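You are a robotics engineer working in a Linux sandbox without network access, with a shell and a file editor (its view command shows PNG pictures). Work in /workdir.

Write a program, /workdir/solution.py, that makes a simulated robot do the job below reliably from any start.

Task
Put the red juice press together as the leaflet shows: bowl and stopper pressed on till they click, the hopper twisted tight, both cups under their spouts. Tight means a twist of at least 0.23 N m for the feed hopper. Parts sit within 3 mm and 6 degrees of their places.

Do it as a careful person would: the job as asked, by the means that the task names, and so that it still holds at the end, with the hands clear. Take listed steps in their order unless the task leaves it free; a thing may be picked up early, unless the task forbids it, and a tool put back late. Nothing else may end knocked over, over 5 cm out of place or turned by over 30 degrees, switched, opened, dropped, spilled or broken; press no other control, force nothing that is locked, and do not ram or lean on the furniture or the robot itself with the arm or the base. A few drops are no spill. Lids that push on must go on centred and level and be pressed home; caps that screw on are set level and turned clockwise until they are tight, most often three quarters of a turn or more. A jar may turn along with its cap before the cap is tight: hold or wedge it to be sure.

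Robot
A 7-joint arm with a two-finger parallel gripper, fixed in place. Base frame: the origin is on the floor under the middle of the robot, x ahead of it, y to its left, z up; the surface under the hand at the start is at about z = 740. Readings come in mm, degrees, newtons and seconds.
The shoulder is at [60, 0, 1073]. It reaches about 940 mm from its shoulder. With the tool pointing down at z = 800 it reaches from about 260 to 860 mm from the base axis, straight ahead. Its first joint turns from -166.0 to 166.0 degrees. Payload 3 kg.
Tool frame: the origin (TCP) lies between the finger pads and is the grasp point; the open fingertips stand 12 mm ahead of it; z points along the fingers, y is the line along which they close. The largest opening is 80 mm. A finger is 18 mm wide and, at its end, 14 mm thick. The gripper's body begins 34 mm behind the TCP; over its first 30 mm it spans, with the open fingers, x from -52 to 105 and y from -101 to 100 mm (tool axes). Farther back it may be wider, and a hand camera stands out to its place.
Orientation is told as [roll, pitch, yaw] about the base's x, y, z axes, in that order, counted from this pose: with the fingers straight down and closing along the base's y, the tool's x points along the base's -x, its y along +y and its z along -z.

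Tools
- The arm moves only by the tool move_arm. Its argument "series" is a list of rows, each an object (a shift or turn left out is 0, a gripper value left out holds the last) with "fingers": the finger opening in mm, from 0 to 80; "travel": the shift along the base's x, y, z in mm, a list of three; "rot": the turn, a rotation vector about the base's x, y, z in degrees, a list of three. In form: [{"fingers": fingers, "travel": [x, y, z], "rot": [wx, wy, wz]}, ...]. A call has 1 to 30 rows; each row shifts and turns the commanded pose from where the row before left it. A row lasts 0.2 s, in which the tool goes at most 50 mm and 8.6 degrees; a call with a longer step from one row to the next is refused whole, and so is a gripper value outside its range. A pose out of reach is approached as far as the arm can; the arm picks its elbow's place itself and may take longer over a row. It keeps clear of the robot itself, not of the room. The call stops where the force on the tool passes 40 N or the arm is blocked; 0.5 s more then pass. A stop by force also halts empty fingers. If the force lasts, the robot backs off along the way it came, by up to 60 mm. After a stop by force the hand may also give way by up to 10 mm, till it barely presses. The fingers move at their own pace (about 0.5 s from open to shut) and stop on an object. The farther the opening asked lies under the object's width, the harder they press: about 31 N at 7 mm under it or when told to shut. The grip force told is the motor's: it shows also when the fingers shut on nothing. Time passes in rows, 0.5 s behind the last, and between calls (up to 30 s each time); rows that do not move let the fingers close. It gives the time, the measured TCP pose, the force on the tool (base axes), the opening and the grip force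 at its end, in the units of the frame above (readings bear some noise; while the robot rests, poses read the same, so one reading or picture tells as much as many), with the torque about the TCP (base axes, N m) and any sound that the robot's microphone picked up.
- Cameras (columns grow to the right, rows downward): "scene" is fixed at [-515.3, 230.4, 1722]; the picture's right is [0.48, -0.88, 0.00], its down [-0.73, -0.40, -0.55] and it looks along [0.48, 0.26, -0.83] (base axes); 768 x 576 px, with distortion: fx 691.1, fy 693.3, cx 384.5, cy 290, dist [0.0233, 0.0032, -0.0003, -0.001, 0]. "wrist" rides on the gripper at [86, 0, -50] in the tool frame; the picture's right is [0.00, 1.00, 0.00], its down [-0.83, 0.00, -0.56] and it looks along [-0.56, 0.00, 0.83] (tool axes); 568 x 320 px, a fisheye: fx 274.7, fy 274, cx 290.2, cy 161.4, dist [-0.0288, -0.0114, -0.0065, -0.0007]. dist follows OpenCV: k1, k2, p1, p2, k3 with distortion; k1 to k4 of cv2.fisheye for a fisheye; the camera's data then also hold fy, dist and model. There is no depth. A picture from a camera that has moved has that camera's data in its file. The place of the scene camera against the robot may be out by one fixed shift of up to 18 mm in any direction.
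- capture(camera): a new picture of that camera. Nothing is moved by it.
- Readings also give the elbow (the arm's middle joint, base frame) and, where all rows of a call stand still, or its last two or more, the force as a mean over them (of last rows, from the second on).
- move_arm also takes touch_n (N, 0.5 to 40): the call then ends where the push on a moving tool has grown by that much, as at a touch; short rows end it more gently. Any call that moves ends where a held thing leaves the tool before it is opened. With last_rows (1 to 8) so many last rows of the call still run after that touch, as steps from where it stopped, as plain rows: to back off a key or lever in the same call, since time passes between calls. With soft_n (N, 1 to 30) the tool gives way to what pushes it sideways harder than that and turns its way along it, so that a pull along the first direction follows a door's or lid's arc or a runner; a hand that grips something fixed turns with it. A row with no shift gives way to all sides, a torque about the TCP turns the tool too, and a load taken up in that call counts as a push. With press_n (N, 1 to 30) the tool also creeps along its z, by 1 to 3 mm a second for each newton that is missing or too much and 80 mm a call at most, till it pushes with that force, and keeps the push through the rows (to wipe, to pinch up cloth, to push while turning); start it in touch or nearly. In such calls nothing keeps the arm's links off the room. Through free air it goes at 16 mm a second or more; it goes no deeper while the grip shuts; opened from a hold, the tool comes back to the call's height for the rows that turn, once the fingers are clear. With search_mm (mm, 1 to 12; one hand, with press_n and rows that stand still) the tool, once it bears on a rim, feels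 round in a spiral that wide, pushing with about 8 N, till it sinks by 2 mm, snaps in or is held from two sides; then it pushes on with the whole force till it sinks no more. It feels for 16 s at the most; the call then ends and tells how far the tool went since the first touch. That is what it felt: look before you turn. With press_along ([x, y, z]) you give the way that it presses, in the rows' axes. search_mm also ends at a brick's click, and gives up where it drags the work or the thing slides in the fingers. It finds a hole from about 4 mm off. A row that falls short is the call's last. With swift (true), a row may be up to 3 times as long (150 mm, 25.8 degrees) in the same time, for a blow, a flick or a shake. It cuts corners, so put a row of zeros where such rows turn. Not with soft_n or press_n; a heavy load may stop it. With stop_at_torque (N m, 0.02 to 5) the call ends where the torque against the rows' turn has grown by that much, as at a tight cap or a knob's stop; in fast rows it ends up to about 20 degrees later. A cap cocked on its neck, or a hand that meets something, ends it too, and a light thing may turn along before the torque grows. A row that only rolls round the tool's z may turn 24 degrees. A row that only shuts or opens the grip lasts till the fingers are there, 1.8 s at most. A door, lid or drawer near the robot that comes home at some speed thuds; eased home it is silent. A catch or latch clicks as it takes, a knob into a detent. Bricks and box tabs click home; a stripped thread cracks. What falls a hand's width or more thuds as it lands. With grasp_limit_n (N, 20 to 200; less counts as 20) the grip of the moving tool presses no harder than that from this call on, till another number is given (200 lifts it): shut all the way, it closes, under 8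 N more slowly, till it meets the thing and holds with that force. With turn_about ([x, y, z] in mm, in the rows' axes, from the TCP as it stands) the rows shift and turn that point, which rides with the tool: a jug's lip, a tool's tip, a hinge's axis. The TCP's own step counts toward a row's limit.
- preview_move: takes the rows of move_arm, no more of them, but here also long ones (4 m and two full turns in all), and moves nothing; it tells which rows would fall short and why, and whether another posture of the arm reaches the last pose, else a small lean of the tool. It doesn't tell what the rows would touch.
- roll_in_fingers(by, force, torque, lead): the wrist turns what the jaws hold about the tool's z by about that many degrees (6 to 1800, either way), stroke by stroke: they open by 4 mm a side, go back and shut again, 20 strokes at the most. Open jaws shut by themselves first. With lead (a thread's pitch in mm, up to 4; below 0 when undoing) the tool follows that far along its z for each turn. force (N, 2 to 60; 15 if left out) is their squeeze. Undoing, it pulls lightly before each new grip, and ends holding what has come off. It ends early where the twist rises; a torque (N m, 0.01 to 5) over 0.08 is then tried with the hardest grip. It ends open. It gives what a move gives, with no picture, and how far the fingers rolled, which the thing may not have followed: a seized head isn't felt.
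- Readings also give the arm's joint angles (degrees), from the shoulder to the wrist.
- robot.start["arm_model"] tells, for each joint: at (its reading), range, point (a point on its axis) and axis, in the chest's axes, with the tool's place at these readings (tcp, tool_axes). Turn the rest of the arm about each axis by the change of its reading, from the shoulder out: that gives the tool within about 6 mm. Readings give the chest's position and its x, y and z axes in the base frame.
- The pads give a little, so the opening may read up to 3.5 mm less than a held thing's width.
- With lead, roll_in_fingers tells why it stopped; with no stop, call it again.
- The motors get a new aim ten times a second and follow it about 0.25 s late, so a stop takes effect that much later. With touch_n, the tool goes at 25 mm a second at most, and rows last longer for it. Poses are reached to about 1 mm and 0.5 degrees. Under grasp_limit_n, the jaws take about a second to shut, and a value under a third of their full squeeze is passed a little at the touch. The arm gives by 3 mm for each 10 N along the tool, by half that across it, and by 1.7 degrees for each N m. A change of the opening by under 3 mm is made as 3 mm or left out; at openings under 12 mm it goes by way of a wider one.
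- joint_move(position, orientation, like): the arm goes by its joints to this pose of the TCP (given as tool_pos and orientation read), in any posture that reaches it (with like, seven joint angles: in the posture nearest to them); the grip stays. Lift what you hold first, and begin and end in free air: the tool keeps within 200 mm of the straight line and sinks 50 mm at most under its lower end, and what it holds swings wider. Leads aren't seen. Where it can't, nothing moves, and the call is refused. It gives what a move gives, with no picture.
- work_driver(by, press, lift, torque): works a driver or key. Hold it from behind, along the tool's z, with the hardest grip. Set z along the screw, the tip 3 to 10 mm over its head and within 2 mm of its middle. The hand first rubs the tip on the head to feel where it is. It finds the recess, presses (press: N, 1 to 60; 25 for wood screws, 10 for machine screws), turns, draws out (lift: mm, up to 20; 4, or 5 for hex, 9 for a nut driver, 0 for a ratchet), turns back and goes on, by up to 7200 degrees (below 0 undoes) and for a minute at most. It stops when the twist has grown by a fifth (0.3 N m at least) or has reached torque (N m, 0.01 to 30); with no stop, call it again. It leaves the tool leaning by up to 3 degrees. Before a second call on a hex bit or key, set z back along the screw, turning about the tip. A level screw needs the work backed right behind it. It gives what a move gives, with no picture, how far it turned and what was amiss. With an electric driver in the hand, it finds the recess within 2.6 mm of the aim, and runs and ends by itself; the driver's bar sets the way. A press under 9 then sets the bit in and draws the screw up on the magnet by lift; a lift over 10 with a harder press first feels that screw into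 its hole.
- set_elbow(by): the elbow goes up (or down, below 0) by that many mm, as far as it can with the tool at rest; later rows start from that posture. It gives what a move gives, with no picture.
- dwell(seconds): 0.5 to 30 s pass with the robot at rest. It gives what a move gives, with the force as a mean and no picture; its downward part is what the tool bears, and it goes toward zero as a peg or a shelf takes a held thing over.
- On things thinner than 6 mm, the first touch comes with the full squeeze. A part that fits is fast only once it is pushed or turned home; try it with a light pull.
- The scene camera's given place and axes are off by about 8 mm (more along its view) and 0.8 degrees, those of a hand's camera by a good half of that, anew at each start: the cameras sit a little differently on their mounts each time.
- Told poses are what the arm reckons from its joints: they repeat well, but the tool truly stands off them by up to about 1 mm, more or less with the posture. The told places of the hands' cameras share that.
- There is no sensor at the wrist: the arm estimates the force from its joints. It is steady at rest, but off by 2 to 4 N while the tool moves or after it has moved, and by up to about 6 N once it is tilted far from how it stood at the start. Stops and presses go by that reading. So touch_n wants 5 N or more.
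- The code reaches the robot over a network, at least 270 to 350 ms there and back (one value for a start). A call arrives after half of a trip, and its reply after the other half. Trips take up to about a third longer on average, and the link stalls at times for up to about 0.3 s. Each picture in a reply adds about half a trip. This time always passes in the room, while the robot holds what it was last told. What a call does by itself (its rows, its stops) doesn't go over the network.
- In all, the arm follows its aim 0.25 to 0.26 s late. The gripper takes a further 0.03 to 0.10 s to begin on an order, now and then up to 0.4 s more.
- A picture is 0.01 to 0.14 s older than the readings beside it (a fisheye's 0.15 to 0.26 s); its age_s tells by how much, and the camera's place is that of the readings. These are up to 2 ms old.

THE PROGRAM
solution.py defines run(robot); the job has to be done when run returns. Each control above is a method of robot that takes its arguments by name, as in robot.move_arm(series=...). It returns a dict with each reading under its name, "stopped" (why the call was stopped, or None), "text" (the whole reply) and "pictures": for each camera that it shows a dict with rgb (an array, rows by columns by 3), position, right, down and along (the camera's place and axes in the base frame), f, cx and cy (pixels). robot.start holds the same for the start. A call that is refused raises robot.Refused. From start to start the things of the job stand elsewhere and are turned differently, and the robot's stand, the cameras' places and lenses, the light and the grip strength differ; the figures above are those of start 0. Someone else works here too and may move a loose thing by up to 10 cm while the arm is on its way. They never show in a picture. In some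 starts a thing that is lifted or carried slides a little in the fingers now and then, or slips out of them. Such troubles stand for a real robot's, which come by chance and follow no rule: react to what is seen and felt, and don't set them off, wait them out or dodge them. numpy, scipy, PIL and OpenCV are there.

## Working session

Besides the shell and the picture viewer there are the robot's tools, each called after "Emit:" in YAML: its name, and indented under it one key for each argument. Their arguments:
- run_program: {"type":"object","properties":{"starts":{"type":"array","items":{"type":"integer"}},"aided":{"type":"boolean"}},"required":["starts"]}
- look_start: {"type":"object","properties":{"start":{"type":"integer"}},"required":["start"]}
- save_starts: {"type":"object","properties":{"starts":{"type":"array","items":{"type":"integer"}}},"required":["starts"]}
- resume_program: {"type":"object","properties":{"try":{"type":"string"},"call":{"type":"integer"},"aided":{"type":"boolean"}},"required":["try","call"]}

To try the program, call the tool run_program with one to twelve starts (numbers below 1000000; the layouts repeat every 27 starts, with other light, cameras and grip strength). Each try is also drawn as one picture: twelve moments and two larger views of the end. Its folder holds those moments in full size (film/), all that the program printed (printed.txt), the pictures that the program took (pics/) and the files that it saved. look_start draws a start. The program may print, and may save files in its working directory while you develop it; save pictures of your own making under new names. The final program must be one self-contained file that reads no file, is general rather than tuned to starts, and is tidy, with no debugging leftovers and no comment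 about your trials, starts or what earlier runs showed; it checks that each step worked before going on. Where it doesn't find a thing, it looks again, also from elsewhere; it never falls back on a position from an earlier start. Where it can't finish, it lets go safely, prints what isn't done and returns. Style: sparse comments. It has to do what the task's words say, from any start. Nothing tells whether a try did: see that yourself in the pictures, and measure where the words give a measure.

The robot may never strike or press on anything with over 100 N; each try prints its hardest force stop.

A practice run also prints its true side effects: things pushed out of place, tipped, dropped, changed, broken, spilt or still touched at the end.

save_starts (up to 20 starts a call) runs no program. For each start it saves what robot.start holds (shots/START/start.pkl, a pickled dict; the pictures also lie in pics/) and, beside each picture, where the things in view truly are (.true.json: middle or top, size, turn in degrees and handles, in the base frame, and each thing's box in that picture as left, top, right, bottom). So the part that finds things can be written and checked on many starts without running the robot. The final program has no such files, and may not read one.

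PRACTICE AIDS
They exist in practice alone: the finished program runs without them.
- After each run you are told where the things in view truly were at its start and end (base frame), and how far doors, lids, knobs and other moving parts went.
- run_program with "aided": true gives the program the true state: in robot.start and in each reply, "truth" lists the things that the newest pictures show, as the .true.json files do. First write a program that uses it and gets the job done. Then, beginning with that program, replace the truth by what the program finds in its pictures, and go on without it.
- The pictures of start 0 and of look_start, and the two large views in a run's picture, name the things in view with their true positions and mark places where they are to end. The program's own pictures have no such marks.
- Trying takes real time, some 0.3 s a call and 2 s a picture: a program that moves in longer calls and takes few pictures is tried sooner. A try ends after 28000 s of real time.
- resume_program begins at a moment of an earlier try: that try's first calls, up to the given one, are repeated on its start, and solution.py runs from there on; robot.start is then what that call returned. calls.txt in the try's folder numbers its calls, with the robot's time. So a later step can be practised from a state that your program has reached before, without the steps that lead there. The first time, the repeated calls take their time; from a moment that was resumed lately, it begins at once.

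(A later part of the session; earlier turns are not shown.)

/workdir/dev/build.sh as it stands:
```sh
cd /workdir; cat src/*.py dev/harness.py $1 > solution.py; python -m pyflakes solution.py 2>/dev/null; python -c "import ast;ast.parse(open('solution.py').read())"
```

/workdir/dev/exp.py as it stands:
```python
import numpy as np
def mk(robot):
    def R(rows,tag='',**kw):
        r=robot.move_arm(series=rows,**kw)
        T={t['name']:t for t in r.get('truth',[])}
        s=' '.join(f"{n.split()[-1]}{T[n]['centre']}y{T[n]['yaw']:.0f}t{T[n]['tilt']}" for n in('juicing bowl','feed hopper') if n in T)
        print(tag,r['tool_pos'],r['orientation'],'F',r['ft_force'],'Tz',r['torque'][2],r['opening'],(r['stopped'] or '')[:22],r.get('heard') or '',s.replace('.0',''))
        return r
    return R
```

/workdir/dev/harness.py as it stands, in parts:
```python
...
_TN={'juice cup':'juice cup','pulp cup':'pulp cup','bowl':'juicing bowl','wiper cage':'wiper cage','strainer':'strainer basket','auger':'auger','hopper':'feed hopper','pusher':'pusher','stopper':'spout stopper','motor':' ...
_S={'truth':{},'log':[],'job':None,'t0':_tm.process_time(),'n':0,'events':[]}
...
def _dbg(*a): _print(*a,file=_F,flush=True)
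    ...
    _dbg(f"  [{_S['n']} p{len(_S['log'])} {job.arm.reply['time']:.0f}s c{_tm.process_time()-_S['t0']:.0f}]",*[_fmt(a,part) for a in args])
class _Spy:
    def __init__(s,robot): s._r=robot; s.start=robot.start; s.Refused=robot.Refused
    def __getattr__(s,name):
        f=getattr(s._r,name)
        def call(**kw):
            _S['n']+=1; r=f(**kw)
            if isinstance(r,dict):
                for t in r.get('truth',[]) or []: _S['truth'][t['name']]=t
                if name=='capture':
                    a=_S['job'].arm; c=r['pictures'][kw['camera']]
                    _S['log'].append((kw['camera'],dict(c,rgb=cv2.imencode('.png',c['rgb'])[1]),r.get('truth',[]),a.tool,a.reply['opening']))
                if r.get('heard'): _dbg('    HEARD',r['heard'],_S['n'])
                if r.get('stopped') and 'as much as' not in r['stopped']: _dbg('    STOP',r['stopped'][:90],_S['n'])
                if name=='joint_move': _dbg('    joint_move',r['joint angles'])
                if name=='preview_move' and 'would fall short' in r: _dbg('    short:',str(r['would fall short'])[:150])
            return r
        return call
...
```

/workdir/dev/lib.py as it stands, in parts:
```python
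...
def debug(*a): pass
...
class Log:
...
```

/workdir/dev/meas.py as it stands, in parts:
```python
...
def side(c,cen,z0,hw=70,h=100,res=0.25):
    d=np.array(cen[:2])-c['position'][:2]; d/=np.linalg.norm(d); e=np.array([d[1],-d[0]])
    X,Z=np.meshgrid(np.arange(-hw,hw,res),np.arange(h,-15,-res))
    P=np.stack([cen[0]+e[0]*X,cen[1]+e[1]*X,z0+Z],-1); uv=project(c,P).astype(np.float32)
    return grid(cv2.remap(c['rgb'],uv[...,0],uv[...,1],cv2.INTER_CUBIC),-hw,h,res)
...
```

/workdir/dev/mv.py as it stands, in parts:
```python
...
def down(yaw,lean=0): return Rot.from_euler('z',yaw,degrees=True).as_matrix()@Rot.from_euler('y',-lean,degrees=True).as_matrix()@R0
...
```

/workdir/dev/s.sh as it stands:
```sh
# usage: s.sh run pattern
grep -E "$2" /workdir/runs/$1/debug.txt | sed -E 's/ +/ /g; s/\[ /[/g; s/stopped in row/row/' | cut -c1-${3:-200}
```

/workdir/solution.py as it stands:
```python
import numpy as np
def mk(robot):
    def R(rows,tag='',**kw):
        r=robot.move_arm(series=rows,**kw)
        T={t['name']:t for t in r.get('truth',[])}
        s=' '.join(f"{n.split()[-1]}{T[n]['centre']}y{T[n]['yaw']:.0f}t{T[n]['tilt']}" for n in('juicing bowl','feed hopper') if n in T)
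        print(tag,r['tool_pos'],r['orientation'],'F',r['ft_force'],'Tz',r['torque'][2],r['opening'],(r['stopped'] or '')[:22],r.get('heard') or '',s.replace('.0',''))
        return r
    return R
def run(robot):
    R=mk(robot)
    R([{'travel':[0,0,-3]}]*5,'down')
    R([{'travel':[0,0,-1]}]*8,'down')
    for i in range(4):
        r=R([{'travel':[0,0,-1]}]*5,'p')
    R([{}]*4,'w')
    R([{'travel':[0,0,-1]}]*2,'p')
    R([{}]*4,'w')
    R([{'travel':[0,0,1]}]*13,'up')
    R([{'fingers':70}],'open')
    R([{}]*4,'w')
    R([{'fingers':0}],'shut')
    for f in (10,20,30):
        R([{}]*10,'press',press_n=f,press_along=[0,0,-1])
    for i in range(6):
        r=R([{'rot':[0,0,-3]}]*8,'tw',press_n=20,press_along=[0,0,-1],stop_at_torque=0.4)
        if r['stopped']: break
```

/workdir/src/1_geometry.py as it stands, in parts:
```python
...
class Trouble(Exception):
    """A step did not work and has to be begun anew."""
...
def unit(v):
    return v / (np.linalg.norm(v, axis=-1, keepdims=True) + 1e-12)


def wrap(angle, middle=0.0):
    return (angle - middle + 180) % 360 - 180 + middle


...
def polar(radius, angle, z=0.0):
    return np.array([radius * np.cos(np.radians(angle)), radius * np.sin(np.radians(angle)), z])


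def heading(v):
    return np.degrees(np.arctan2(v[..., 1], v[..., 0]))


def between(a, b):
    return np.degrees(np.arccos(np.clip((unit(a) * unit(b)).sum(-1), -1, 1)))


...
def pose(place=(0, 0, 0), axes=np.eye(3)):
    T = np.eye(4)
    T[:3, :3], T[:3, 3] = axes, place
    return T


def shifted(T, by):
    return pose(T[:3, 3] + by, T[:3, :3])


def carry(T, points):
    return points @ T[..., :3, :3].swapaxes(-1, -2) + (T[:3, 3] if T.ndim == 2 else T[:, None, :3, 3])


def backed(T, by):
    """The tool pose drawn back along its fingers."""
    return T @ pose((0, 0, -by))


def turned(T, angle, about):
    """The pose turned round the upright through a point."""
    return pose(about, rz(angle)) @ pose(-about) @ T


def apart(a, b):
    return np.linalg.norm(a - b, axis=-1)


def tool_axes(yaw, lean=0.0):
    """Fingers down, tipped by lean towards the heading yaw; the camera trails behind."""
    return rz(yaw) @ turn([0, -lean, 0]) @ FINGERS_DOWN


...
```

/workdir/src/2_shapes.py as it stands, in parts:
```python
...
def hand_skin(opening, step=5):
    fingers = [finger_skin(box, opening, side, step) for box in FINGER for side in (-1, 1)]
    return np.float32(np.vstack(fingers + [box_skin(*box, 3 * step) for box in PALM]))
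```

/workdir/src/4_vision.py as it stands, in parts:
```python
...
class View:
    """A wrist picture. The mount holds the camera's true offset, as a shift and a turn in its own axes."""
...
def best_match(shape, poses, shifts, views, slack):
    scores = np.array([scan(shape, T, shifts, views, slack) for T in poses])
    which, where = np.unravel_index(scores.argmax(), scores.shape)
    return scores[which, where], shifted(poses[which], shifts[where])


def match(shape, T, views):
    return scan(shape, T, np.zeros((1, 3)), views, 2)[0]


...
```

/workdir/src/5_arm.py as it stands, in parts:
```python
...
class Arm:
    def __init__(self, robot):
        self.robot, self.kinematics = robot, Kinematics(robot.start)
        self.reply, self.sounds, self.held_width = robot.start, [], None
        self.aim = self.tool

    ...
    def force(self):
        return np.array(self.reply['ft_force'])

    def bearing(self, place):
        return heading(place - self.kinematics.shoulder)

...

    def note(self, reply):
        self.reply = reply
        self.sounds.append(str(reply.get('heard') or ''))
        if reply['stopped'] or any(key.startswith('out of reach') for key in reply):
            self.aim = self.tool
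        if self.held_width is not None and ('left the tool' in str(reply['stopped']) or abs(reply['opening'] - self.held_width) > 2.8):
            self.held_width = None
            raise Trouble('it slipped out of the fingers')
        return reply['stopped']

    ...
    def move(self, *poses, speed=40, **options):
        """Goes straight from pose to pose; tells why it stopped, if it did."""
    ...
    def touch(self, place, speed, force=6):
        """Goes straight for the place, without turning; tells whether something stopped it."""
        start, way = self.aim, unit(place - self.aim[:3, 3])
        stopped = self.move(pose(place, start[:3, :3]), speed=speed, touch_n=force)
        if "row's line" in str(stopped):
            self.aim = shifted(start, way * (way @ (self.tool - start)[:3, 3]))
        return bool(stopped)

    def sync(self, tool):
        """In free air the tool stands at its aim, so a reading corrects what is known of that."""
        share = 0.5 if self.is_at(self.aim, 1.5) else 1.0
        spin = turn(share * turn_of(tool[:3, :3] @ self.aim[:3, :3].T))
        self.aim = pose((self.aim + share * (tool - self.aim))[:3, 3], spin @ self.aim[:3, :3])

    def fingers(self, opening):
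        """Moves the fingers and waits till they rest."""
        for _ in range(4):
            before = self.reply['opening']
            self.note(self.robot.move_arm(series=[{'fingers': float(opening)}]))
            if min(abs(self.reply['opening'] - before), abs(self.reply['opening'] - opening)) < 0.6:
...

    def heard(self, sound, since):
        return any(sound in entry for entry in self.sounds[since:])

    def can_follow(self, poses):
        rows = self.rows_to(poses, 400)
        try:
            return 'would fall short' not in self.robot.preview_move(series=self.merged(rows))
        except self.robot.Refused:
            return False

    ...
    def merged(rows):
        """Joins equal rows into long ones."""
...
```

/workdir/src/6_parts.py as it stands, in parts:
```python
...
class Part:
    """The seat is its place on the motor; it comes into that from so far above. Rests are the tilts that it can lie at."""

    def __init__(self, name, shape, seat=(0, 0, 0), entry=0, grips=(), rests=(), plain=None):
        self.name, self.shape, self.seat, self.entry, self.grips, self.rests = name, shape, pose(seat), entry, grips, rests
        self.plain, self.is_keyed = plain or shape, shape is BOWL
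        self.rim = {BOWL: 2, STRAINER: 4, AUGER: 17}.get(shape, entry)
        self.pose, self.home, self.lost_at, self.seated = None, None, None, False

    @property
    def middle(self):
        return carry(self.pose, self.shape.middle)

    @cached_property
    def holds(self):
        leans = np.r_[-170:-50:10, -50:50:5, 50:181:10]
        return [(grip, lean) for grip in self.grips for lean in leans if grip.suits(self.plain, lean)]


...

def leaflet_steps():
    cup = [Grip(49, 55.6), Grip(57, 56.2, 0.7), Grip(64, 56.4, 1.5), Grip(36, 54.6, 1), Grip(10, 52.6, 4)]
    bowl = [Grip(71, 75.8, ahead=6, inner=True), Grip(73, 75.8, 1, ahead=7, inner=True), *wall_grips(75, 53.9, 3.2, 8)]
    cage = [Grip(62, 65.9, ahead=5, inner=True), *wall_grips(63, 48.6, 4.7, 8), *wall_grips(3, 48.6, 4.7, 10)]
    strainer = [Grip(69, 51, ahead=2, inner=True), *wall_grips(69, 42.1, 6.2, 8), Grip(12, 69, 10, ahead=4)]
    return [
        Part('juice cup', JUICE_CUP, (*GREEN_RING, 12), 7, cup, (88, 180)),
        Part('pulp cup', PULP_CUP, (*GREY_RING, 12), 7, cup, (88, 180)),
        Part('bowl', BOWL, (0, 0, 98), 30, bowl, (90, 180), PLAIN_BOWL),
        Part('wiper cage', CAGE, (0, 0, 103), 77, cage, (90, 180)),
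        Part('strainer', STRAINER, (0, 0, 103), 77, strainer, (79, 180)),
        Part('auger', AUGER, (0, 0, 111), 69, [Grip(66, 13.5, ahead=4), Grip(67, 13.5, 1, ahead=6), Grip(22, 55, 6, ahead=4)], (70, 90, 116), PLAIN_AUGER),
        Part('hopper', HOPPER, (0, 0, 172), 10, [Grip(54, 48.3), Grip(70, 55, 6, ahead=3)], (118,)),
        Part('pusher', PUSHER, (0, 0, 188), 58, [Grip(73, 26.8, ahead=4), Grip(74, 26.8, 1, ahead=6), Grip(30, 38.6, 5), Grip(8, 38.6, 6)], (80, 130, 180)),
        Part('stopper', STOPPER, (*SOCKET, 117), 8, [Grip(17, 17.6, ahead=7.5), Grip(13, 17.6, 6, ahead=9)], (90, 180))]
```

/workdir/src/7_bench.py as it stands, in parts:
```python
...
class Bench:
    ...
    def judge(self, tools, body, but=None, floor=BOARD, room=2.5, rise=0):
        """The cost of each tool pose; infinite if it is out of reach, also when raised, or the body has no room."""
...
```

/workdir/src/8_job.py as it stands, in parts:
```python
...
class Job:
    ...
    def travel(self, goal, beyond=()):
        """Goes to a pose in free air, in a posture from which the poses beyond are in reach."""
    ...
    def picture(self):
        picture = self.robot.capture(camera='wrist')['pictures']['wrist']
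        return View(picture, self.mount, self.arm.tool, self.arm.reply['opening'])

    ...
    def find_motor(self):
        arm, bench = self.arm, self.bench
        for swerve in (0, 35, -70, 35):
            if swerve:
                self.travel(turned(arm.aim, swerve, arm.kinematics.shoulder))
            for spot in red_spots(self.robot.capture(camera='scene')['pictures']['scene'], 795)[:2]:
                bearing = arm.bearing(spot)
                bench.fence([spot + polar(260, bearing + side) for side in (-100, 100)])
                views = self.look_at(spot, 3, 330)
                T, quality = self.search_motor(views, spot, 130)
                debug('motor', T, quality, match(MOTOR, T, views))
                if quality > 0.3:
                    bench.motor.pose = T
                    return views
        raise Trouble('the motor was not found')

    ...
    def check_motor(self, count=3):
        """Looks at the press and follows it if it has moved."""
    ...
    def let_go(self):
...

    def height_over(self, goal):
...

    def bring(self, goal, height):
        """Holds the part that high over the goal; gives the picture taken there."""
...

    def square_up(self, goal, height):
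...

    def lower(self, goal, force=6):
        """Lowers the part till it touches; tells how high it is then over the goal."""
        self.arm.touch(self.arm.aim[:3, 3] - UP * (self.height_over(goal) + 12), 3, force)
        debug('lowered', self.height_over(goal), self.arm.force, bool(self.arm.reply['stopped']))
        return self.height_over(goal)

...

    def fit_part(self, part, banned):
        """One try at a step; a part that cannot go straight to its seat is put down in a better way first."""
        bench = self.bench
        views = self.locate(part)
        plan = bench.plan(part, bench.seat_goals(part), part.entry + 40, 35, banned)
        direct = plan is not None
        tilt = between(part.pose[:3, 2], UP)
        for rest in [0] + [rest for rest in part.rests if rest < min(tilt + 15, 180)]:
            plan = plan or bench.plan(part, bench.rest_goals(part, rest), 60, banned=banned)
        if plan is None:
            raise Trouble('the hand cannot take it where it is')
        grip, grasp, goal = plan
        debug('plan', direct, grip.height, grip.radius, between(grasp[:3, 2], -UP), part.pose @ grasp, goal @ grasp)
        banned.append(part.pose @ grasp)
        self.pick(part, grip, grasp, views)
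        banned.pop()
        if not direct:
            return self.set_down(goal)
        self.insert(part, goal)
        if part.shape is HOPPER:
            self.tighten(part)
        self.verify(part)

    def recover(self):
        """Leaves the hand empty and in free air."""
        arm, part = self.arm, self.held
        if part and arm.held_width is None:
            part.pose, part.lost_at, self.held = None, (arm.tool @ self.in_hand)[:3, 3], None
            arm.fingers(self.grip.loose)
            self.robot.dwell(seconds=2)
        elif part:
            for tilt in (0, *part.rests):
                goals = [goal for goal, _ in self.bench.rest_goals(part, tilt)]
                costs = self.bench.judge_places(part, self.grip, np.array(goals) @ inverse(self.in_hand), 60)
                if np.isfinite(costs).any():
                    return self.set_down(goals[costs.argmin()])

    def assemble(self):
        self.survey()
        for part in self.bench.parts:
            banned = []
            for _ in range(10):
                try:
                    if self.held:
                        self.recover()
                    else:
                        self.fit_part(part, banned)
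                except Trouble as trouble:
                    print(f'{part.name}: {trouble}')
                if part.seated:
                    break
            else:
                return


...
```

```bash
cd /workdir; grep -A14 "grasp pusher" runs/019_start26/debug.txt | sed -E 's/ +/ /g' | cut -c1-170 | head -24; sed -n '364,375p' runs/019_start26/calls.txt | tr '\n' ';'; echo; sh dev/s.sh 019_start28 "strainer" 170 | head -8
```

```text
 [364 p82 624s c42] before grasp pusher <[610.9 385.7 748.4] [-0. -0. 0.] err[ 0.9 -0.3 0.4] tilt 0/0> 0.38 0.18 [ 0.47 -0.04 0.11]
 [364 p82 624s c42] grasp pusher <[610.5 385.7 748.4] [-0. -0. 0.] err[ 0.5 -0.3 0.4] tilt 0/0>
 [368 p82 631s c42] gripped 27.00 [ 0.6 -1.8 -1. ]
 [370 p83 632s c42] inspect pusher <[610.2 385.4 772.8] [-0. 0.1 0.3] err[ 0.2 -0.6 -0.2] tilt 0/0> 0.30 <[-0.6 -0.1 -0.1] [ 0. -0. -0.]> <[610.1 385. 775.9] [-0. -1.1 0.
 HEARD thud 373
 STOP stopped in row 4: the held thing left the tool; the commanded pose is now the measured one 373
pusher: it slipped out of the fingers
 [387 p87 654s c47] search pusher <[581.2 400.9 748.2] [ 0. -0. 0.] err[ 1.2 -0.1 0.2] tilt 0/0> 0.31
 [396 p90 670s c48] locate pusher <[580.7 400.7 748.5] [-0. 0. 0.] err[ 0.7 -0.3 0.5] tilt 0/0> 0.32
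 [396 p90 670s c49] plan True 73 0.00 0.00 <[580.7 400.7 825.5] [-30. -0. 0.]> <[ 366.2 483. 1004.8] [ 7.3 0. -0. ]>
 [400 p91 674s c49] aim [ 0.11 -0.2 0.02] [0.23 0.45 0.21]
 [400 p91 674s c49] before grasp pusher <[580.9 400.9 748.4] [-0. 0. 0.] err[ 0.9 -0.1 0.4] tilt 0/0> 0.47 0.17 [ 0.2 0.23 -0.06]
 [400 p91 674s c49] grasp pusher <[580.8 400.8 748.4] [-0. 0. 0.] err[ 0.8 -0.2 0.4] tilt 0/0>
 [404 p91 682s c49] gripped 26.80 [ 0.7 -0.3 -2.6]
 [406 p92 684s c49] inspect pusher <[581.8 400. 772.8] [ 0. -0.2 0.1] err[ 1.7 -1. -0.2] tilt 0/0> 0.39 <[-0.6 0. -0.1] [-0. -0. -0.]> <[582.3 399.6 773. ] [-0.3 -0.5 0.1
 [411 p93 693s c49] inspect pusher <[ 365.9 483.2 1010.5] [ 0. 0.1 37.4] err[ 1. 0.3 -0.5] tilt 0/0> 0.40 <[-0.2 0. -0. ] [ 0. 0.1 -0. ]> <[ 366.6 483.2 1008.3] [-0. 1.1 
 [411 p93 693s c49] motor <[364.8 481. 740. ] [ 0. -0. 37.5] err[-0.8 -1.4 -0. ] tilt 0/0 yaw 0.5> 0.36 [-1.39 -2.05 0.15]
 [413 p93 701s c49] lowered -0.44 [ 0.1 -0.6 -1.2] True
 [413 p93 701s c49] inserted pusher <[366.3 482.8 927.4] [-0.2 0.2 37.4] err[ 1.3 0. -0.6] tilt 0/0> -0.44
 [424 p96 715s c49] check motor <[366. 482.8 739.9] [ 0. -0. 37.3] err[ 0.4 0.3 -0.1] tilt 0/0 yaw 0.3> 0.45
 [424 p96 715s c50] verify pusher <[365.6 481.6 927.9] [-0.5 0.1 37.3] err[ 0.6 -1. 0.9] tilt 1/0> 0.45 [-0.43 -1.13 0.05] 0.54 0.10
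 [434 p99 727s c51] locate stopper <[ 93.6 796.7 748.4] [-0. 0. 0.] err[0.6 1.7 0.4] tilt 0/0> 0.38
 [434 p99 727s c51] plan True 17 0.00 10.00 <[ 93.9 795.5 772.8] [105. 9.7 2.6]> <[362.5 402.6 881.2] [97.3 9.9 1.3]>
 [439 p100 736s c51] aim [-0.11 -0.55 -0.09] [-0.21 -0.36 -0.22]
364 624.3 s capture;365 626.0 s move_arm;366 628.4 s move_arm;367 629.7 s move_arm;368 630.7 s move_arm;369 632.4 s move_arm;370 632.8 s capture;371 633.4 s preview_move;372 635.1 s move_arm;373 636.6 s move_arm;374 638.1 s move_arm;375 640.9 s dwell;
 [43 p15 56s c11] survey strainer <[565.2 91.5 747.3] [0. 0. -0.] err[-0.8 1.5 -0.7] tilt 0/0> 0.36
 [209 p54 338s c30] locate strainer <[566.2 90.8 748.4] [0. -0. 0.] err[0.2 0.8 0.4] tilt 0/0> 0.27
 [213 p55 343s c31] before grasp strainer <[567.1 89. 748.4] [0. -0. 0.] err[-45.9 -68. 0.4] tilt 0/0> 0.10 0.03 [0.89 -1.82 -0.02]
strainer: it has moved
 [222 p58 353s c32] locate strainer <[613.3 157.8 748.2] [-0. -0. 0.] err[0.3 0.8 0.2] tilt 0/0> 0.29
 [231 p61 365s c33] locate strainer <[613. 157.9 748.5] [0. 0. 0.] err[-0. 0.9 0.5] tilt 0/0> 0.26
 [235 p62 371s c34] before grasp strainer <[613.5 158.1 748.4] [0. -0. 0.] err[0.5 1.1 0.4] tilt 0/0> 0.62 0.16 [0.55 0.18 -0.14]
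 [235 p62 371s c34] grasp strainer <[613.3 158. 748.4] [-0. 0. 0.] err[0.3 1. 0.4] tilt 0/0>
```

```bash
cd /workdir; python - <<'E'
p='src/5_arm.py'; s=open(p).read()
s=s.replace("self.reply, self.sounds, self.held_width = robot.start, [], None","self.reply, self.catches, self.held_width = robot.start, 0, None")
s=s.replace('''    def note(self, reply):
        self.reply = reply
        self.sounds.append(str(reply.get('heard') or ''))
''','''    def listen(self, reply):
        """Keeps count of the catches that are shut: each snaps as it takes and pops as it opens."""
        heard = str(reply.get('heard'))
        self.catches = max(0, self.catches + heard.count('snap') - heard.count('pop'))
        return reply

    def capture(self, camera):
        return self.listen(self.robot.capture(camera=camera))['pictures'][camera]

    def note(self, reply):
        self.reply = self.listen(reply)
''')
s=s.replace('''    def heard(self, sound, since):
        return any(sound in entry for entry in self.sounds[since:])

''','''    def pushing(self):
        """The way to press so that the yielding arm pushes straight down."""
        return unit(polar(-0.08, self.bearing(self.aim[:3, 3]), -1))

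    def press(self, force):
        """Pushes down from a touch, up to that force or till a catch takes, and lets off again."""
        catches, start, idle = self.catches, self.aim, self.force[2]
        for _ in range(10):
            missing = force - (self.force[2] - idle)
            if missing < 2 or self.catches > catches or self.move(shifted(self.aim, self.pushing() * min(missing / 2.6, 3)), speed=2):
                break
            debug('press', self.tool[2, 3], self.force)
        self.move(pose([*start[:2, 3], self.tool[2, 3] + 0.5], start[:3, :3]), speed=5)

    def twist(self, angle, axis, force, torque):
        """Turns the tool round an upright axis while it presses down; tells whether the torque stopped it."""
        count = int(np.ceil(abs(angle) / 3))
        poses = [turned(self.aim, angle * (i + 1) / count, axis) for i in range(count)]
        stopped = self.move(*poses, press_n=force, press_along=self.pushing().tolist(), stop_at_torque=torque)
        debug('twisted', self.tool, self.force, self.reply['torque'], str(stopped)[:30])
        return 'torque' in str(stopped)

    def ease_off(self):
        """Takes the push off after a twist."""
        self.move(shifted(self.aim, -self.pushing() * max(self.force[2] - 2, 0.5) / 2.4), speed=5)
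        self.aim = self.tool

''')
s=s.replace("not in self.robot.preview_move(series=self.merged(rows))","not in self.listen(self.robot.preview_move(series=self.merged(rows)))")
open(p,'w').write(s)

p='src/8_job.py'; s=open(p).read()
s=s.replace('''        picture = self.robot.capture(camera='wrist')['pictures']['wrist']
        return View(picture, self.mount''','''        return View(self.arm.capture('wrist'), self.mount''')
s=s.replace("self.robot.capture(camera='scene')['pictures']['scene']","arm.capture('scene')")
a=s.index("    def lower(self, goal"); b=s.index("    def fit_part(self")
s=s[:a]+'''    def lower(self, goal, force=6, least=-12):
        """Lowers the part till it touches, or to the least height; tells how high it is then over the goal."""
        self.arm.touch(self.arm.aim[:3, 3] - UP * (self.height_over(goal) - least), 3, force)
        debug('lowered', self.height_over(goal), self.arm.force, bool(self.arm.reply['stopped']))
        return self.height_over(goal)

    def set_down(self, goal):
        self.bring(goal, 30)
        self.square_up(goal, 25)
        self.lower(goal)
        self.let_go()

    def feel_in(self, goal):
        """Lowers the part to its seat; where it meets a rim, it is lifted and tried a little to the side."""
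        arm, part, middle = self.arm, self.held, self.arm.aim
        # The hopper is let go just above its thread, which would otherwise jerk the bowl out of its catch.
        least = 5.8 if part.shape is HOPPER else -12
        allowed = {CAGE: 9, AUGER: 19, HOPPER: 7, STOPPER: 3.2}.get(part.shape, 2.8)
        height = self.lower(goal, 6, least)
        if height > allowed:
            height = self.lower(goal, 9, least)
        for radius, angle in product((1.4, 2.8), (0, 180, 60, 240, 120, 300)):
            if height <= allowed or height < part.rim - 3:
                break
            up = shifted(arm.aim, UP * 5)
            arm.move(up, pose([*(middle[:3, 3] + polar(radius, angle))[:2], up[2, 3]], middle[:3, :3]), speed=5)
            height = self.lower(goal, 6, least)
        return height <= allowed

    def turn_onto_shaft(self, goal):
        arm = self.arm
        sense = 1 if arm.reply['joint angles'][6] > -45 else -1
        for angle in (24, 24, 24, -12, 12, -24, -24):
            height = self.height_over(goal)
            if height > 1.8:
                arm.twist(angle * sense * (1 if height > 10 else -0.4), (arm.aim @ self.in_hand)[:3, 3], 8, 0.3)
        arm.ease_off()
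        debug('auger', self.height_over(goal))
        return self.height_over(goal) < 2.8

    def insert(self, part, goal):
        """Brings the part in the hand to its seat and lets go of it."""
        arm, bench = self.arm, self.bench
        offset = inverse(bench.motor.pose) @ goal
        for again in range(3):
            view = self.bring(goal, part.entry + 25)
            T, quality = fit(MOTOR, bench.motor.pose, [view], [2, 2, 0.3, 0, 0, 1], (6, 3))
            debug('motor', T, quality, T[:3, 3] - bench.motor.pose[:3, 3])
            if again or quality < 0.25 or apart(T[:3, 3], bench.motor.pose[:3, 3]) > 3:
                self.check_motor()
                goal = bench.motor.pose @ offset
                self.bring(goal, part.entry + 25)
            self.square_up(goal, part.entry + 15)
            catches = arm.catches
            is_in = self.feel_in(goal)
            if is_in and part.shape is AUGER:
                is_in = self.turn_onto_shaft(goal)
            if part.clicks and arm.catches <= catches and self.height_over(goal) < 7:
                arm.press(32 if is_in else 14)
                is_in = arm.catches > catches or (is_in and again == 2)
            if is_in:
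                debug('inserted', part, arm.tool @ self.in_hand, self.height_over(goal))
                self.let_go()
                part.pose = goal
                return
            arm.move(shifted(arm.aim, UP * (part.entry + 15 - self.height_over(goal))), speed=8)
        raise Trouble('it does not go in')

    def best_tool(self, tools, opening, but=None):
        costs = self.bench.judge(np.array(tools), hand_skin(opening), but, room=-3, rise=40)
        if not np.isfinite(costs).any():
            raise Trouble('the hand has no room')
        return tools[costs.argmin()]

    def push(self, top, opening):
        """Presses down on a place with the fingertips."""
        arm = self.arm
        tool = self.best_tool([backed(pose(top + UP * 3, tool_axes(yaw, lean)), 12 + 9 * np.tan(np.radians(abs(lean))))
                               for yaw in range(0, 360, 15) for lean in (-20, -10, 0, 10, 20)], opening)
        arm.fingers(opening)
        self.travel(shifted(tool, UP * 25), [tool])
        if arm.touch(tool[:3, 3] - UP * 12, 3):
            arm.press(32)
        arm.move(shifted(tool, UP * 25), speed=10)

    def secure(self):
        """Presses the catches shut again if one has opened."""
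        arm, bench = self.arm, self.bench
        seated = [part for part in bench.parts if part.seated]
        wanted = sum(part.clicks for part in seated)
        for _ in range(3):
            if arm.catches >= wanted:
                break
            if bench.hopper.seated:
                self.align_bowl()
            for part in [max(seated, key=lambda part: part.top[2])] + [part for part in seated if part.shape is STOPPER]:
                if arm.catches < wanted:
                    self.push(part.top, {BOWL: 80, CAGE: 70, STRAINER: 70, AUGER: 0, HOPPER: 44}.get(part.shape, 0))
        return arm.catches >= wanted

    def align_bowl(self):
        """Turns the loose bowl, by its hopper, till the spouts stand over the cups."""
        arm, bench = self.arm, self.bench
        for _ in range(4):
            views, seat = self.check_motor(4), bench.seat(bench.bowl)
            _, T = best_match(BOWL, [seat @ pose(axes=rz(yaw)) for yaw in range(-180, 180, 4)], np.zeros((1, 3)), views, 2)
            T, _ = fit(BOWL, T, views, [0.5, 0.5, 1, 0, 0, 4], (4, 3))
            debug('bowl', bench.bowl, T)
            angle = wrap(heading(seat[:3, 0]) - heading(T[:3, 0]))
            if abs(angle) < 2.5 or bench.pusher.seated:
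                return
            axis = self.take_hopper(angle)
            for step in np.diff(np.linspace(0, angle, int(abs(angle) / 60) + 2)):
                arm.twist(step, axis, 2, 0.6)
            self.leave_hopper()

    def take_hopper(self, angle):
        """Grips the hopper's tube so that it can be turned by that angle; gives its axis."""
        arm, hopper = self.arm, self.bench.hopper
        axis, grip = hopper.pose[:3, 3], hopper.grips[0]
        tool = pose(axis + UP * grip.height, tool_axes(arm.bearing(axis) + 40 - angle / 2))
        arm.fingers(80)
        self.travel(backed(tool, 50), [turned(tool, share * angle, axis) for share in (0, 0.5, 1)])
        view = self.picture()
        arm.sync(view.tool)
        T, quality = fit(HOPPER, hopper.pose, [view], [1, 1, 2, 0, 0, 0], (6, 3))
        debug('hopper', hopper, T, quality)
        if quality < 0.3 or apart(T[:2, 3], axis[:2]) > 3:
            raise Trouble('the hopper is not on the bowl')
        axis = (axis + T[:3, 3]) / 2
        tool = pose([*axis[:2], tool[2, 3]], tool[:3, :3])
        arm.move(backed(tool, 45))
        if arm.touch(tool[:3, 3], 5):
            raise Trouble('the fingers do not go round the hopper')
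        arm.fingers(0)
        debug('gripped', arm.reply['opening'], arm.force, arm.reply['torque'])
        return axis

    def leave_hopper(self):
        arm = self.arm
        arm.ease_off()
        arm.fingers(80)
        arm.sync(arm.tool)
        arm.move(backed(arm.aim, 50), speed=12)

    def tighten(self):
        """Twists the hopper till the torque has stopped it twice in a row, with the bowl held by its catch."""
        arm = self.arm
        for torque in (0.45, 0.45, 0.35, 0.35, 0.3):
            is_fast = self.secure()
            axis, stops = self.take_hopper(-190), 0
            for angle in (60, 45, 45, 20, 20):
                stops = stops + 1 if arm.twist(-angle, axis, 9 if is_fast else 18, torque if is_fast else 0.3) else 0
                if stops == 2 or is_fast and not arm.catches:
                    break
            self.leave_hopper()
            if stops == 2 and (arm.catches or not is_fast):
                return
        raise Trouble('it does not get tight')

    def verify(self, part):
        views = self.check_motor()
        seat = self.bench.seat(part)
        yaw = seat @ pose(axes=rz(0 if part.is_keyed else heading(part.pose[:3, 0]) - heading(seat[:3, 0])))
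        T, quality = fit(part.plain if part.shape is AUGER else part.shape, yaw, views, [3, 3, 3, 3, 3, 3 * part.is_keyed], (8, 3))
        debug('verify', part, T, quality, T[:3, 3] - seat[:3, 3], between(T[:3, 2], UP), match(part.shape, T, views))
        part.pose, part.seated = seat, True

'''+s[b:]
s=s.replace('''        if part.shape is HOPPER:
            self.tighten(part)
        self.verify(part)
''','''        self.verify(part)
        if part.shape is HOPPER:
            self.tighten()
            self.verify(part)
        self.secure()
''')
s=s.replace("self.robot.dwell(seconds=2)","arm.note(self.robot.dwell(seconds=2))")
s=s.replace('''            for _ in range(10):
                try:''','''            for _ in range(10 * (not part.seated)):
                try:''').replace('''            else:
                return


def run''','''            if not part.seated:
                return


def run''')
open(p,'w').write(s)
p='src/6_parts.py'; s=open(p).read()
s=s.replace("self.plain, self.is_keyed = plain or shape, shape is BOWL","self.plain, self.is_keyed, self.clicks = plain or shape, shape is BOWL, shape in (BOWL, STOPPER)")
s=s.replace('''    @cached_property
    def holds''','''    @property
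    def top(self):
        return carry(self.pose, 2 * self.shape.middle)

    @cached_property
    def holds''')
open(p,'w').write(s)
p='src/7_bench.py'; s=open(p).read()
s=s.replace("leaflet_steps()\n","leaflet_steps()\n        self.bowl, self.hopper, self.pusher = (next(p for p in self.parts if p.shape is shape) for shape in (BOWL, HOPPER, PUSHER))\n")
open(p,'w').write(s)

p='dev/harness.py'; s=open(p).read()
s=s.replace("""                if name=='capture':""","""                _watch(r)
                if name=='capture':""")
s=s.replace("class _Spy:",'''def _watch(r):
    job=_S['job']
    if job is None or not job.held or 'tool_pos' not in r or not r.get('truth'): _S['rel']=None if job is None or not job.held else _S.get('rel'); return
    t=next((t for t in r['truth'] if t['name']==_TN[job.held.name]),None)
    if t is None: return
    R=Rotation.from_euler('xyz',r['orientation'],degrees=True).as_matrix()@FINGERS_DOWN; rel=(np.array(t['centre'])-r['tool_pos'])@R
    if _S.get('rel') is not None and apart(rel,_S['rel'])>2.5: _dbg('    SLIDE',job.held.name,_S['n'],(rel-_S['rel']).round(1),'tilt',t['tilt'],'z',t['centre'][2]); _S['rel']=rel
    if _S.get('rel') is None: _S['rel']=rel
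class _Spy:''')
open(p,'w').write(s)
E
cat > dev/mkresume.py <<'E'
exec(open('/workdir/dev/lib.py').read())
import base64
L=Log(sys.argv[1]); e=[e for e in L.events if ' '.join(str(x) for x in e[1][:2]).startswith(sys.argv[2])][int(sys.argv[3]) if len(sys.argv)>3 else 0]
state=[(T,h,sd) for T,h,sd in e[3]]
blob=base64.b64encode(pickle.dumps((L.start,L.mount,state,e[4]))).decode()
open('/workdir/dev/resume.py','w').write(f'''
import base64
_st,_mount,_state,_area=_pk.loads(base64.b64decode("{blob}"))
_K=Kinematics
def Kinematics(start): return _K(_st)
def _survey(self):
    b=self.bench; self.mount[:]=_mount; b.area=_area
    for t,(T,h,sd) in zip((b.motor,b.leaflet,*b.parts),_state): t.pose,t.home,t.seated=T,h,sd
    for p in b.parts:
        if p.name=="{e[1][1]}" and "{e[1][0]}"=="verify": p.pose,p.seated=b.seat(p),True
    self.arm.catches=sum(p.clicks and p.seated for p in b.parts)
    self.arm.note(self.robot.move_arm(series=[{{}}])); self.arm.aim=self.arm.tool
Job.survey=_survey
''')
E
python dev/mkresume.py 019_start26 "verify auger" && sh dev/build.sh dev/resume.py
```

```text
(no output)
```

Emit:
resume_program:
  try: "runs/019_start26"
  call: 284
  aided: true

```text
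start 26: the program ran to its end; ended at 1770 s after 794 calls; force stops 0; side effects: jc pusher is still touched; picture: runs/022_start26/film.png
truly, at the start (base frame, mm): juicer motor middle [382.0, 461.0, 804.0], turned 37.0 degrees; juice cup middle [105.0, 568.0, 784.0], turned -151.0 degrees; pulp cup middle [434.0, 219.0, 784.0], turned 62.0 degrees; wiper cage middle [14.0, 709.0, 782.0], turned 6.0 degrees; strainer basket middle [635.0, 202.0, 785.0], turned -138.0 degrees; auger middle [524.0, 281.0, 784.0], turned 37.0 degrees; pusher middle [610.0, 386.0, 788.0], turned 128.0 degrees; juicing bowl middle [300.0, 709.0, 789.0], turned 34.0 degrees; feed hopper middle [742.0, 320.0, 785.0], turned 90.0 degrees; spout stopper middle [93.0, 795.0, 759.0], turned 105.0 degrees
truly, at the end (base frame, mm): juicer motor middle [382.0, 462.0, 804.0], turned 37.0 degrees; juice cup middle [361.0, 377.0, 788.0], turned -159.0 degrees; pulp cup middle [469.0, 459.0, 788.0], turned 54.0 degrees; pusher middle [365.0, 469.0, 979.0], turned 175.0 degrees; juicing bowl middle [373.0, 465.0, 883.0], turned 38.0 degrees; feed hopper middle [366.0, 469.0, 952.0], turned -140.0 degrees; spout stopper middle [364.0, 395.0, 866.0], turned 14.0 degrees; white draining board middle [580.0, 264.0, 744.0], turned -45.0 degrees; teal draining board middle [150.0, 674.0, 744.0], turned -46.0 degrees
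pusher: it slipped out of the fingers
stopper: it slipped out of the fingers
stopper: it does not go in
stopper: it does not go in
stopper: something is in the way
The juice press is assembled.
```

```bash
cd /workdir; sh dev/s.sh 022_start26 "twisted|HEARD|inserted|press|lowered|verify|SLIDE|\] (hopper|bowl)|^[a-zA-Z]" 170
```

```text
 [28 p6 529s c2] lowered 5.63 [-0.8 0.1 -1.3] False
 [28 p6 529s c2] inserted hopper <[366.3 483.1 917.6] [0.3 0.1 -142.4] err[0.2 0. 0.6] tilt 0/0> 5.63
 [42 p9 550s c3] verify hopper <[366.1 482.9 914.6] [-0.1 0. -142.7] err[0.1 -0.1 -0.4] tilt 0/0> 0.70 [-0.06 0.1 2.78] 0.09 0.34
 [46 p10 560s c3] hopper hopper <[366.3 482.6 915.1] [0. -0. 37.3] err[0.3 -0.4 0.1] tilt 0/0> 0.67
 [51 p10 573s c3] twisted <[366.1 483. 963.6] [132.8 -0.1 0. ]> [-0.3 0.2 8. ] [-0.01, 0.23, 0.2] None
 HEARD pop 52
 [52 p10 577s c3] twisted <[366.3 484.4 961.7] [94.3 0.1 -0.1]> [0.4 0.3 -2.2] [0.04, 0.18, 0.07] row 15: the torque 
 [69 p14 601s c4] bowl bowl <[367. 482.2 838.2] [0. -0. 37.8] err[0.8 0.5 0.2] tilt 0/0 yaw -0.2>
 [74 p14 616s c5] press 998.00 [-1.1 -0.8 3.8]
 [75 p14 618s c5] press 998.00 [-0.9 0.4 8.9]
 [76 p14 619s c5] press 998.00 [-1.8 -1.1 14.6]
 [77 p14 620s c5] press 997.90 [-2.8 -2.6 20.3]
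 [78 p14 621s c5] press 997.90 [-3.8 -4.1 26.2]
 [79 p14 622s c5] press 997.90 [-4.5 -5. 29.9]
 [93 p18 640s c6] bowl bowl <[366.1 482.8 837. ] [0. -0. 38.2] err[-0. 0.2 -1. ] tilt 0/0 yaw 0.2>
 [98 p18 655s c6] press 998.10 [-0.6 -1.4 6.3]
 [99 p18 656s c6] press 998.10 [-0.2 -0.2 11.3]
 [100 p18 657s c6] press 998.10 [-1.2 -1.8 17.2]
 [101 p18 659s c6] press 998.00 [-2.3 -3.3 23. ]
 [102 p18 660s c6] press 998.00 [-2. -1.9 28. ]
 [103 p18 661s c6] press 998.00 [-2.6 -2.8 31.7]
 [117 p22 679s c7] bowl bowl <[366.4 482.7 836.9] [0. -0. 38.2] err[0.2 0. -1.1] tilt 0/0 yaw 0.2>
 [122 p22 694s c7] press 998.20 [0.9 -1.8 4.4]
 [123 p22 695s c7] press 998.20 [-0.2 -3.6 10.7]
 [124 p22 697s c7] press 998.10 [2. -2.4 15.7]
 [125 p22 698s c7] press 998.10 [1.2 -4. 21.7]
 [126 p22 699s c7] press 998.10 [0.2 -5.6 27.7]
 [127 p22 700s c7] press 998.10 [-0.1 -6.1 29.7]
 [133 p23 711s c7] hopper hopper <[366.6 482.6 911.9] [0. -0. 37.2] err[0.6 -0.4 0.9] tilt 0/0> 0.64
 [138 p23 720s c7] twisted <[366.2 483.5 965.6] [-172.2 0.2 -0.5]> [-1.2 -0.7 -1.8] [0.0, 0.0, -0.02] row 3: the torque g
 [139 p23 721s c7] twisted <[366.4 483.7 965.2] [-174.9 0.2 -0.8]> [-1.6 -3.1 -1.3] [0.22, 0.04, -0.1] row 3: the torque g
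 [152 p26 737s c8] verify hopper <[366.4 483.6 911.4] [-0. -0.1 37.2] err[0.3 -0.4 0.4] tilt 0/0> 0.76 [0.11 0.71 -0.28] 0.08 0.38
 [164 p30 752s c9] bowl bowl <[367. 482.7 838.4] [0. -0. 32.6] err[0.9 -0.6 0.4] tilt 0/0 yaw -0.4>
 [169 p31 762s c9] hopper hopper <[366.2 483.5 911.9] [0. -0. 37.2] err[0.2 -0.5 0.9] tilt 0/0> 0.64
 [174 p31 770s c9] twisted <[366.4 482.9 966.1] [99.7 0.4 0.1]> [0.2 -1.8 2.6] [0.14, 0.07, -0.08] None
 [191 p35 796s c11] bowl bowl <[366.7 482.7 838.4] [0. -0. 36.9] err[0.3 -1.1 0.4] tilt 0/0 yaw -0.1>
 [196 p35 811s c11] press 998.10 [1.4 1.7 3.7]
 [197 p35 812s c11] press 998.10 [0.5 0.2 9.6]
 [198 p35 813s c11] press 998.10 [-0.7 -1.4 15.5]
 [199 p35 814s c11] press 998.00 [-1.6 -2.9 21.4]
 [200 p35 816s c11] press 998.00 [-1.4 -1.6 26.6]
 [201 p35 817s c11] press 998.00 [-2. -2.4 30.3]
 [215 p39 835s c12] bowl bowl <[366.2 483.6 837.2] [0. -0. 36.9] err[-0.2 -0.2 -0.8] tilt 0/0 yaw -0.1>
 [220 p39 849s c12] press 998.10 [-0.3 -3. 5.9]
 [221 p39 850s c12] press 998.10 [-1.4 -4.5 12.2]
 [222 p39 852s c12] press 998.00 [-1.3 -3.1 17.9]
 [223 p39 853s c12] press 998.00 [-2.4 -4.7 24.3]
 [224 p39 854s c12] press 998.00 [-3.4 -6.2 30.6]
 [238 p43 872s c13] bowl bowl <[366.2 483.4 837.1] [0. -0. 37.1] err[-0.2 -0.4 -0.9] tilt 0/0 yaw 0.1>
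 [243 p43 887s c13] press 998.10 [-1.7 -1.2 5.7]
 [244 p43 888s c13] press 998.10 [-3.3 -2.5 13.2]
 [245 p43 889s c13] press 998.10 [-3.3 -0.5 19.8]
 [246 p43 890s c13] press 998.00 [-2.8 -2.1 26.7]
 [247 p43 891s c13] press 998.00 [-4.2 -3.3 31.6]
 SLIDE pusher 272 [-23.3 -17.3 162.9] tilt 0 z 788.0
 HEARD thud 272
pusher: it slipped out of the fingers
 [312 p58 995s c22] lowered 2.57 [2.4 1.1 -0.1] True
 [312 p58 995s c22] inserted pusher <[365.7 484.3 930.5] [0.2 0.1 37.2] err[-0.2 -0.8 2.5] tilt 0/1> 2.57
 [323 p61 1010s c23] verify pusher <[365.5 484. 928.3] [-0. -0.2 37.2] err[0.4 -0. 0.3] tilt 0/0> 0.46 [-0.59 0.98 0.28] 0.18 0.09
 [335 p65 1028s c24] bowl bowl <[366.3 483.5 837. ] [0. -0. 37.] err[-0.1 -0.3 -1. ] tilt 0/0 yaw 0.0>
 [340 p65 1037s c24] press 1019.90 [-1.5 -0.2 4.9]
 [341 p65 1039s c24] press 1019.90 [-1.7 1.4 11.2]
 [342 p65 1040s c24] press 1019.90 [-0.9 0.2 17.9]
 [343 p65 1041s c24] press 1019.90 [-2.5 -0.9 24.9]
 [344 p65 1042s c24] press 1019.90 [-3.7 -1.6 29.8]
 [358 p68 1057s c26] bowl bowl <[365.8 483.3 837.3] [0. -0. 37.3] err[-0.5 -0.4 -0.7] tilt 0/0 yaw 0.3>
 [363 p68 1071s c26] press 1019.80 [0.2 -1.9 7.7]
 [364 p68 1072s c26] press 1019.70 [1.5 -0.1 14.4]
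 [365 p68 1073s c26] press 1019.70 [1.9 -1.6 21.3]
 [366 p68 1074s c26] press 1019.70 [3.3 -3.7 29. ]
 [367 p68 1075s c26] press 1019.70 [3.1 -4.6 31.6]
 [381 p70 1087s c26] bowl bowl <[365.9 482.8 837.5] [0. -0. 37.1] err[-0.5 -0.9 -0.5] tilt 0/0 yaw 0.1>
 [386 p70 1100s c26] press 1020.00 [-1.7 -2.3 5.3]
 [387 p70 1101s c26] press 1020.00 [-1.1 -1.3 12.1]
 [388 p70 1102s c26] press 1019.90 [2.1 -2.8 18.6]
 [389 p70 1104s c26] press 1019.90 [1.7 -4.6 26. ]
 [390 p70 1105s c27] press 1019.90 [1.4 -5.6 30.7]
 SLIDE stopper 427 [-4.2 15. 137.6] tilt 0 z 759.0
 HEARD thud 427
stopper: it slipped out of the fingers
 [468 p84 1215s c33] lowered 5.25 [1. -1.3 -1.4] True
 [469 p84 1216s c33] lowered 5.13 [1.1 -1.1 -1.4] True
 [471 p84 1219s c33] lowered 5.15 [0.1 -0.6 -0.8] True
 [473 p84 1222s c33] lowered 5.35 [-0.9 -1. -0.9] True
 [475 p84 1226s c33] lowered 5.25 [0.1 -0.9 -2.4] True
 [477 p84 1229s c33] lowered 4.93 [0. -0.2 -0.2] True
 [478 p84 1230s c33] press 888.60 [-1.6 -0.9 6.2]
 [479 p84 1231s c33] press 888.20 [-0.8 -2.9 11.6]
 [480 p84 1232s c33] press 885.70 [-1.4 -4.7 8.6]
 [481 p84 1234s c33] press 884.90 [-0.7 -2.4 10.6]
 [482 p84 1235s c33] press 884.10 [-1.1 -2.8 10.9]
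 [483 p84 1236s c33] press 882.80 [-1.1 -2.8 10. ]
 [484 p84 1237s c33] press 880.10 [-1.1 -3.7 8.1]
 [485 p84 1238s c33] press 879.30 [-1.8 -1.3 10.7]
 [486 p84 1239s c33] press 879.20 [-1.3 -2.3 13.1]
 [512 p89 1289s c34] lowered 4.91 [-0.2 0.4 1.7] True
 [513 p89 1290s c34] lowered 3.53 [1.1 -0.8 3.9] True
 [514 p89 1292s c34] press 885.00 [-1.4 -1.7 6. ]
 [515 p89 1293s c34] press 882.90 [0. -3.4 8.4]
 [516 p89 1294s c34] press 879.20 [-1. -3.5 8.6]
 [517 p89 1295s c34] press 879.10 [-0.9 -1.8 12.1]
 [518 p89 1297s c34] press 879.00 [-1.1 -3.2 16.6]
 [544 p94 1345s c35] lowered 7.33 [-1.2 -1. 2.9] True
 [545 p94 1347s c35] lowered 5.63 [-0.7 1.2 4.4] True
 [547 p94 1350s c35] lowered 6.35 [0.3 -1. 2.2] True
 [549 p94 1353s c35] lowered 6.93 [-2.1 0. 3.2] True
 [551 p94 1356s c35] lowered 7.23 [0.6 0. -0.5] True
 [553 p94 1359s c35] lowered 7.03 [0.8 -2.6 0.5] True
 [555 p94 1362s c35] lowered 7.23 [-0.4 -2.1 0.7] True
 [557 p94 1366s c35] lowered 6.55 [0.1 0.8 2.9] True
 [559 p94 1369s c35] lowered 6.93 [-1. -0.1 -0.1] True
 [561 p94 1372s c35] lowered 7.13 [0. 0.2 -0.3] True
 [563 p94 1375s c35] lowered 6.75 [-1. -0.4 2.5] True
 [565 p94 1379s c35] lowered 6.65 [-0.7 -1. 2.4] True
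 [567 p94 1382s c35] lowered 6.75 [0.1 -2.3 1.9] True
 SLIDE stopper 569 [1.2 0.3 2.2] tilt 1 z 876.0
 [569 p94 1385s c35] lowered 7.33 [-1.7 0.7 0.6] True
stopper: it does not go in
 [577 p95 1401s c35] lowered -1.34 [-0.8 0. 0.7] True
 [608 p101 1458s c38] lowered 5.39 [-1.9 -1.7 1.9] True
 [609 p101 1460s c38] lowered 3.21 [-1.8 -2. 3.6] True
 [610 p101 1461s c38] press 886.90 [-2.4 -3.6 7.4]
 [611 p101 1463s c38] press 885.60 [-1.2 -4.6 12.3]
 [612 p101 1464s c38] press 883.10 [-1.7 -4.5 12.4]
 [613 p101 1465s c38] press 880.50 [-0.1 -3.9 9.5]
 [614 p101 1466s c38] press 880.20 [0.2 -2.9 14.1]
 [615 p101 1468s c38] press 880.10 [1.7 -3.3 18.8]
 SLIDE stopper 638 [1.3 0.6 2.4] tilt 4 z 900.0
 [641 p106 1520s c39] lowered 6.69 [-1.1 -2.7 1.5] True
 [642 p106 1522s c39] lowered 5.51 [0.7 -1.2 3.2] True
 [644 p106 1525s c39] lowered 6.49 [-0.9 -3.2 -0.1] True
 [646 p106 1528s c39] lowered 6.39 [-1.9 -1.9 4.6] True
 [648 p106 1532s c39] lowered 6.21 [-1.3 -1.6 3.8] True
 [650 p106 1535s c39] lowered 6.21 [-1.5 -1.6 3.9] True
 [652 p106 1538s c39] lowered 5.41 [-1.1 -0.2 1.5] True
 [654 p106 1541s c39] lowered 6.69 [-0.9 0.3 -1.5] True
 [656 p106 1544s c39] lowered 6.39 [-0.3 -5.9 1.6] True
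 [658 p106 1548s c39] lowered 6.59 [1.4 1. 1.4] True
 [660 p106 1551s c39] lowered 6.39 [-1.2 -3.4 2.9] True
 [662 p106 1554s c39] lowered 6.49 [-2.1 -3.3 1.5] True
 [664 p106 1557s c39] lowered 6.49 [-0.6 -2. 2. ] True
 [666 p106 1560s c39] lowered 6.29 [-1.6 -1.5 3.3] True
 [667 p106 1562s c39] press 891.20 [-0.5 -1.7 5.4]
 [668 p106 1563s c39] press 889.00 [-0.8 -2.4 7.3]
 [669 p106 1564s c39] press 887.90 [-1.5 -1.9 11.1]
 [670 p106 1565s c39] press 884.20 [-0.4 -3.9 10.6]
 [671 p106 1567s c39] press 881.80 [-1. -2.6 8. ]
 [672 p106 1568s c39] press 880.00 [-0.8 -4.4 10.7]
 [673 p106 1569s c39] press 879.50 [0.2 -4.4 17.1]
 [699 p111 1617s c40] lowered 6.98 [-1.5 -2.9 2.1] True
 [700 p111 1619s c40] lowered 3.70 [-0.5 -0.3 3.2] True
 [701 p111 1620s c40] press 889.50 [-1. -3.2 8.2]
 [702 p111 1622s c40] press 887.00 [-0.9 -2.1 8.2]
 SLIDE stopper 703 [2.2 0.3 1.5] tilt 6 z 866.0
 [703 p111 1623s c40] press 884.30 [-1.5 -1.9 6. ]
 [704 p111 1624s c40] press 880.50 [-0.5 -1.2 5.4]
 [705 p111 1626s c40] press 880.00 [-1.4 -2.5 12.6]
 [706 p111 1627s c40] press 879.60 [-0.6 -3.5 17.5]
stopper: it does not go in
 [715 p112 1645s c40] lowered -0.48 [-1.1 -0.6 0.6] True
 [746 p118 1701s c43] lowered 0.17 [1. -0.8 -1.9] True
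 [747 p118 1703s c43] press 884.00 [0.8 -2.7 3.9]
 [748 p118 1704s c43] press 879.80 [0.1 -1.9 0.9]
 [749 p118 1705s c43] press 879.30 [0.8 -3.4 8.9]
 [750 p118 1706s c43] press 878.40 [0. -3.3 12.2]
 [751 p118 1708s c43] press 876.00 [0.1 -4.9 14.8]
 HEARD snap 752
 [752 p118 1709s c43] press 874.20 [-0.7 -3. 17.6]
 SLIDE stopper 753 [-0.3 1. -2.3] tilt 7 z 864.0
 [753 p118 1710s c43] inserted stopper <[362.3 403.8 847.2] [-0.2 -0.1 -113. ] err[-0.6 8.8 -5.8] tilt 0/7> -9.65
 [766 p121 1731s c44] verify stopper <[360.6 409. 858.1] [1.4 1.3 -112.8] err[-2.5 13.7 4.1] tilt 2/5> 0.15 [-1.53 4.87 1.15] 1.59 0.01
 [778 p124 1743s c45] bowl bowl <[365.7 482.6 838.3] [0. -0. 33.8] err[-1.2 9.4 -2.7] tilt 0/5 yaw -4.2>
 [783 p124 1752s c45] press 1030.90 [-1.2 -2.6 5.7]
 [784 p124 1753s c45] press 1030.70 [-0.5 -2. 13.7]
 [785 p124 1754s c45] press 1030.60 [-1.1 -2.4 19.5]
 [786 p124 1756s c45] press 1030.60 [-1.1 -2.4 26.3]
 [787 p124 1757s c45] press 1030.50 [-0.7 -2.6 29.9]
stopper: something is in the way
The juice press is assembled.
```

```bash
cd /workdir; sed -n '1,3p' runs/022_start26/calls.txt; grep -n "56[6-9]\.\|57[0-7]\." runs/022_start26/calls.txt | head; cat dev/exp.py > solution.py; cat >> solution.py <<'E'
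def run(robot):
    R=mk(robot); P=dict(press_n=9,press_along=[-0.05,-0.06,-1])
    R([{'rot':[0,0,-3]}]*22,'tw66',**P)
    for i in range(11):
        r=R([{'rot':[0,0,-2]}]*2+[{}]*3,'tw%d'%(70+4*i),**P)
        if r.get('heard'): break
E
```

```text
1 0.2 s capture
2 0.9 s preview_move
3 5.9 s move_arm
333:333 566.3 s move_arm
334:334 567.5 s move_arm
335:335 573.2 s move_arm
336:336 577.3 s move_arm
955:955 1566.7 s move_arm
956:956 1567.9 s move_arm
957:957 1569.1 s move_arm
958:958 1570.4 s move_arm
959:959 1572.1 s move_arm
960:960 1572.5 s preview_move
```

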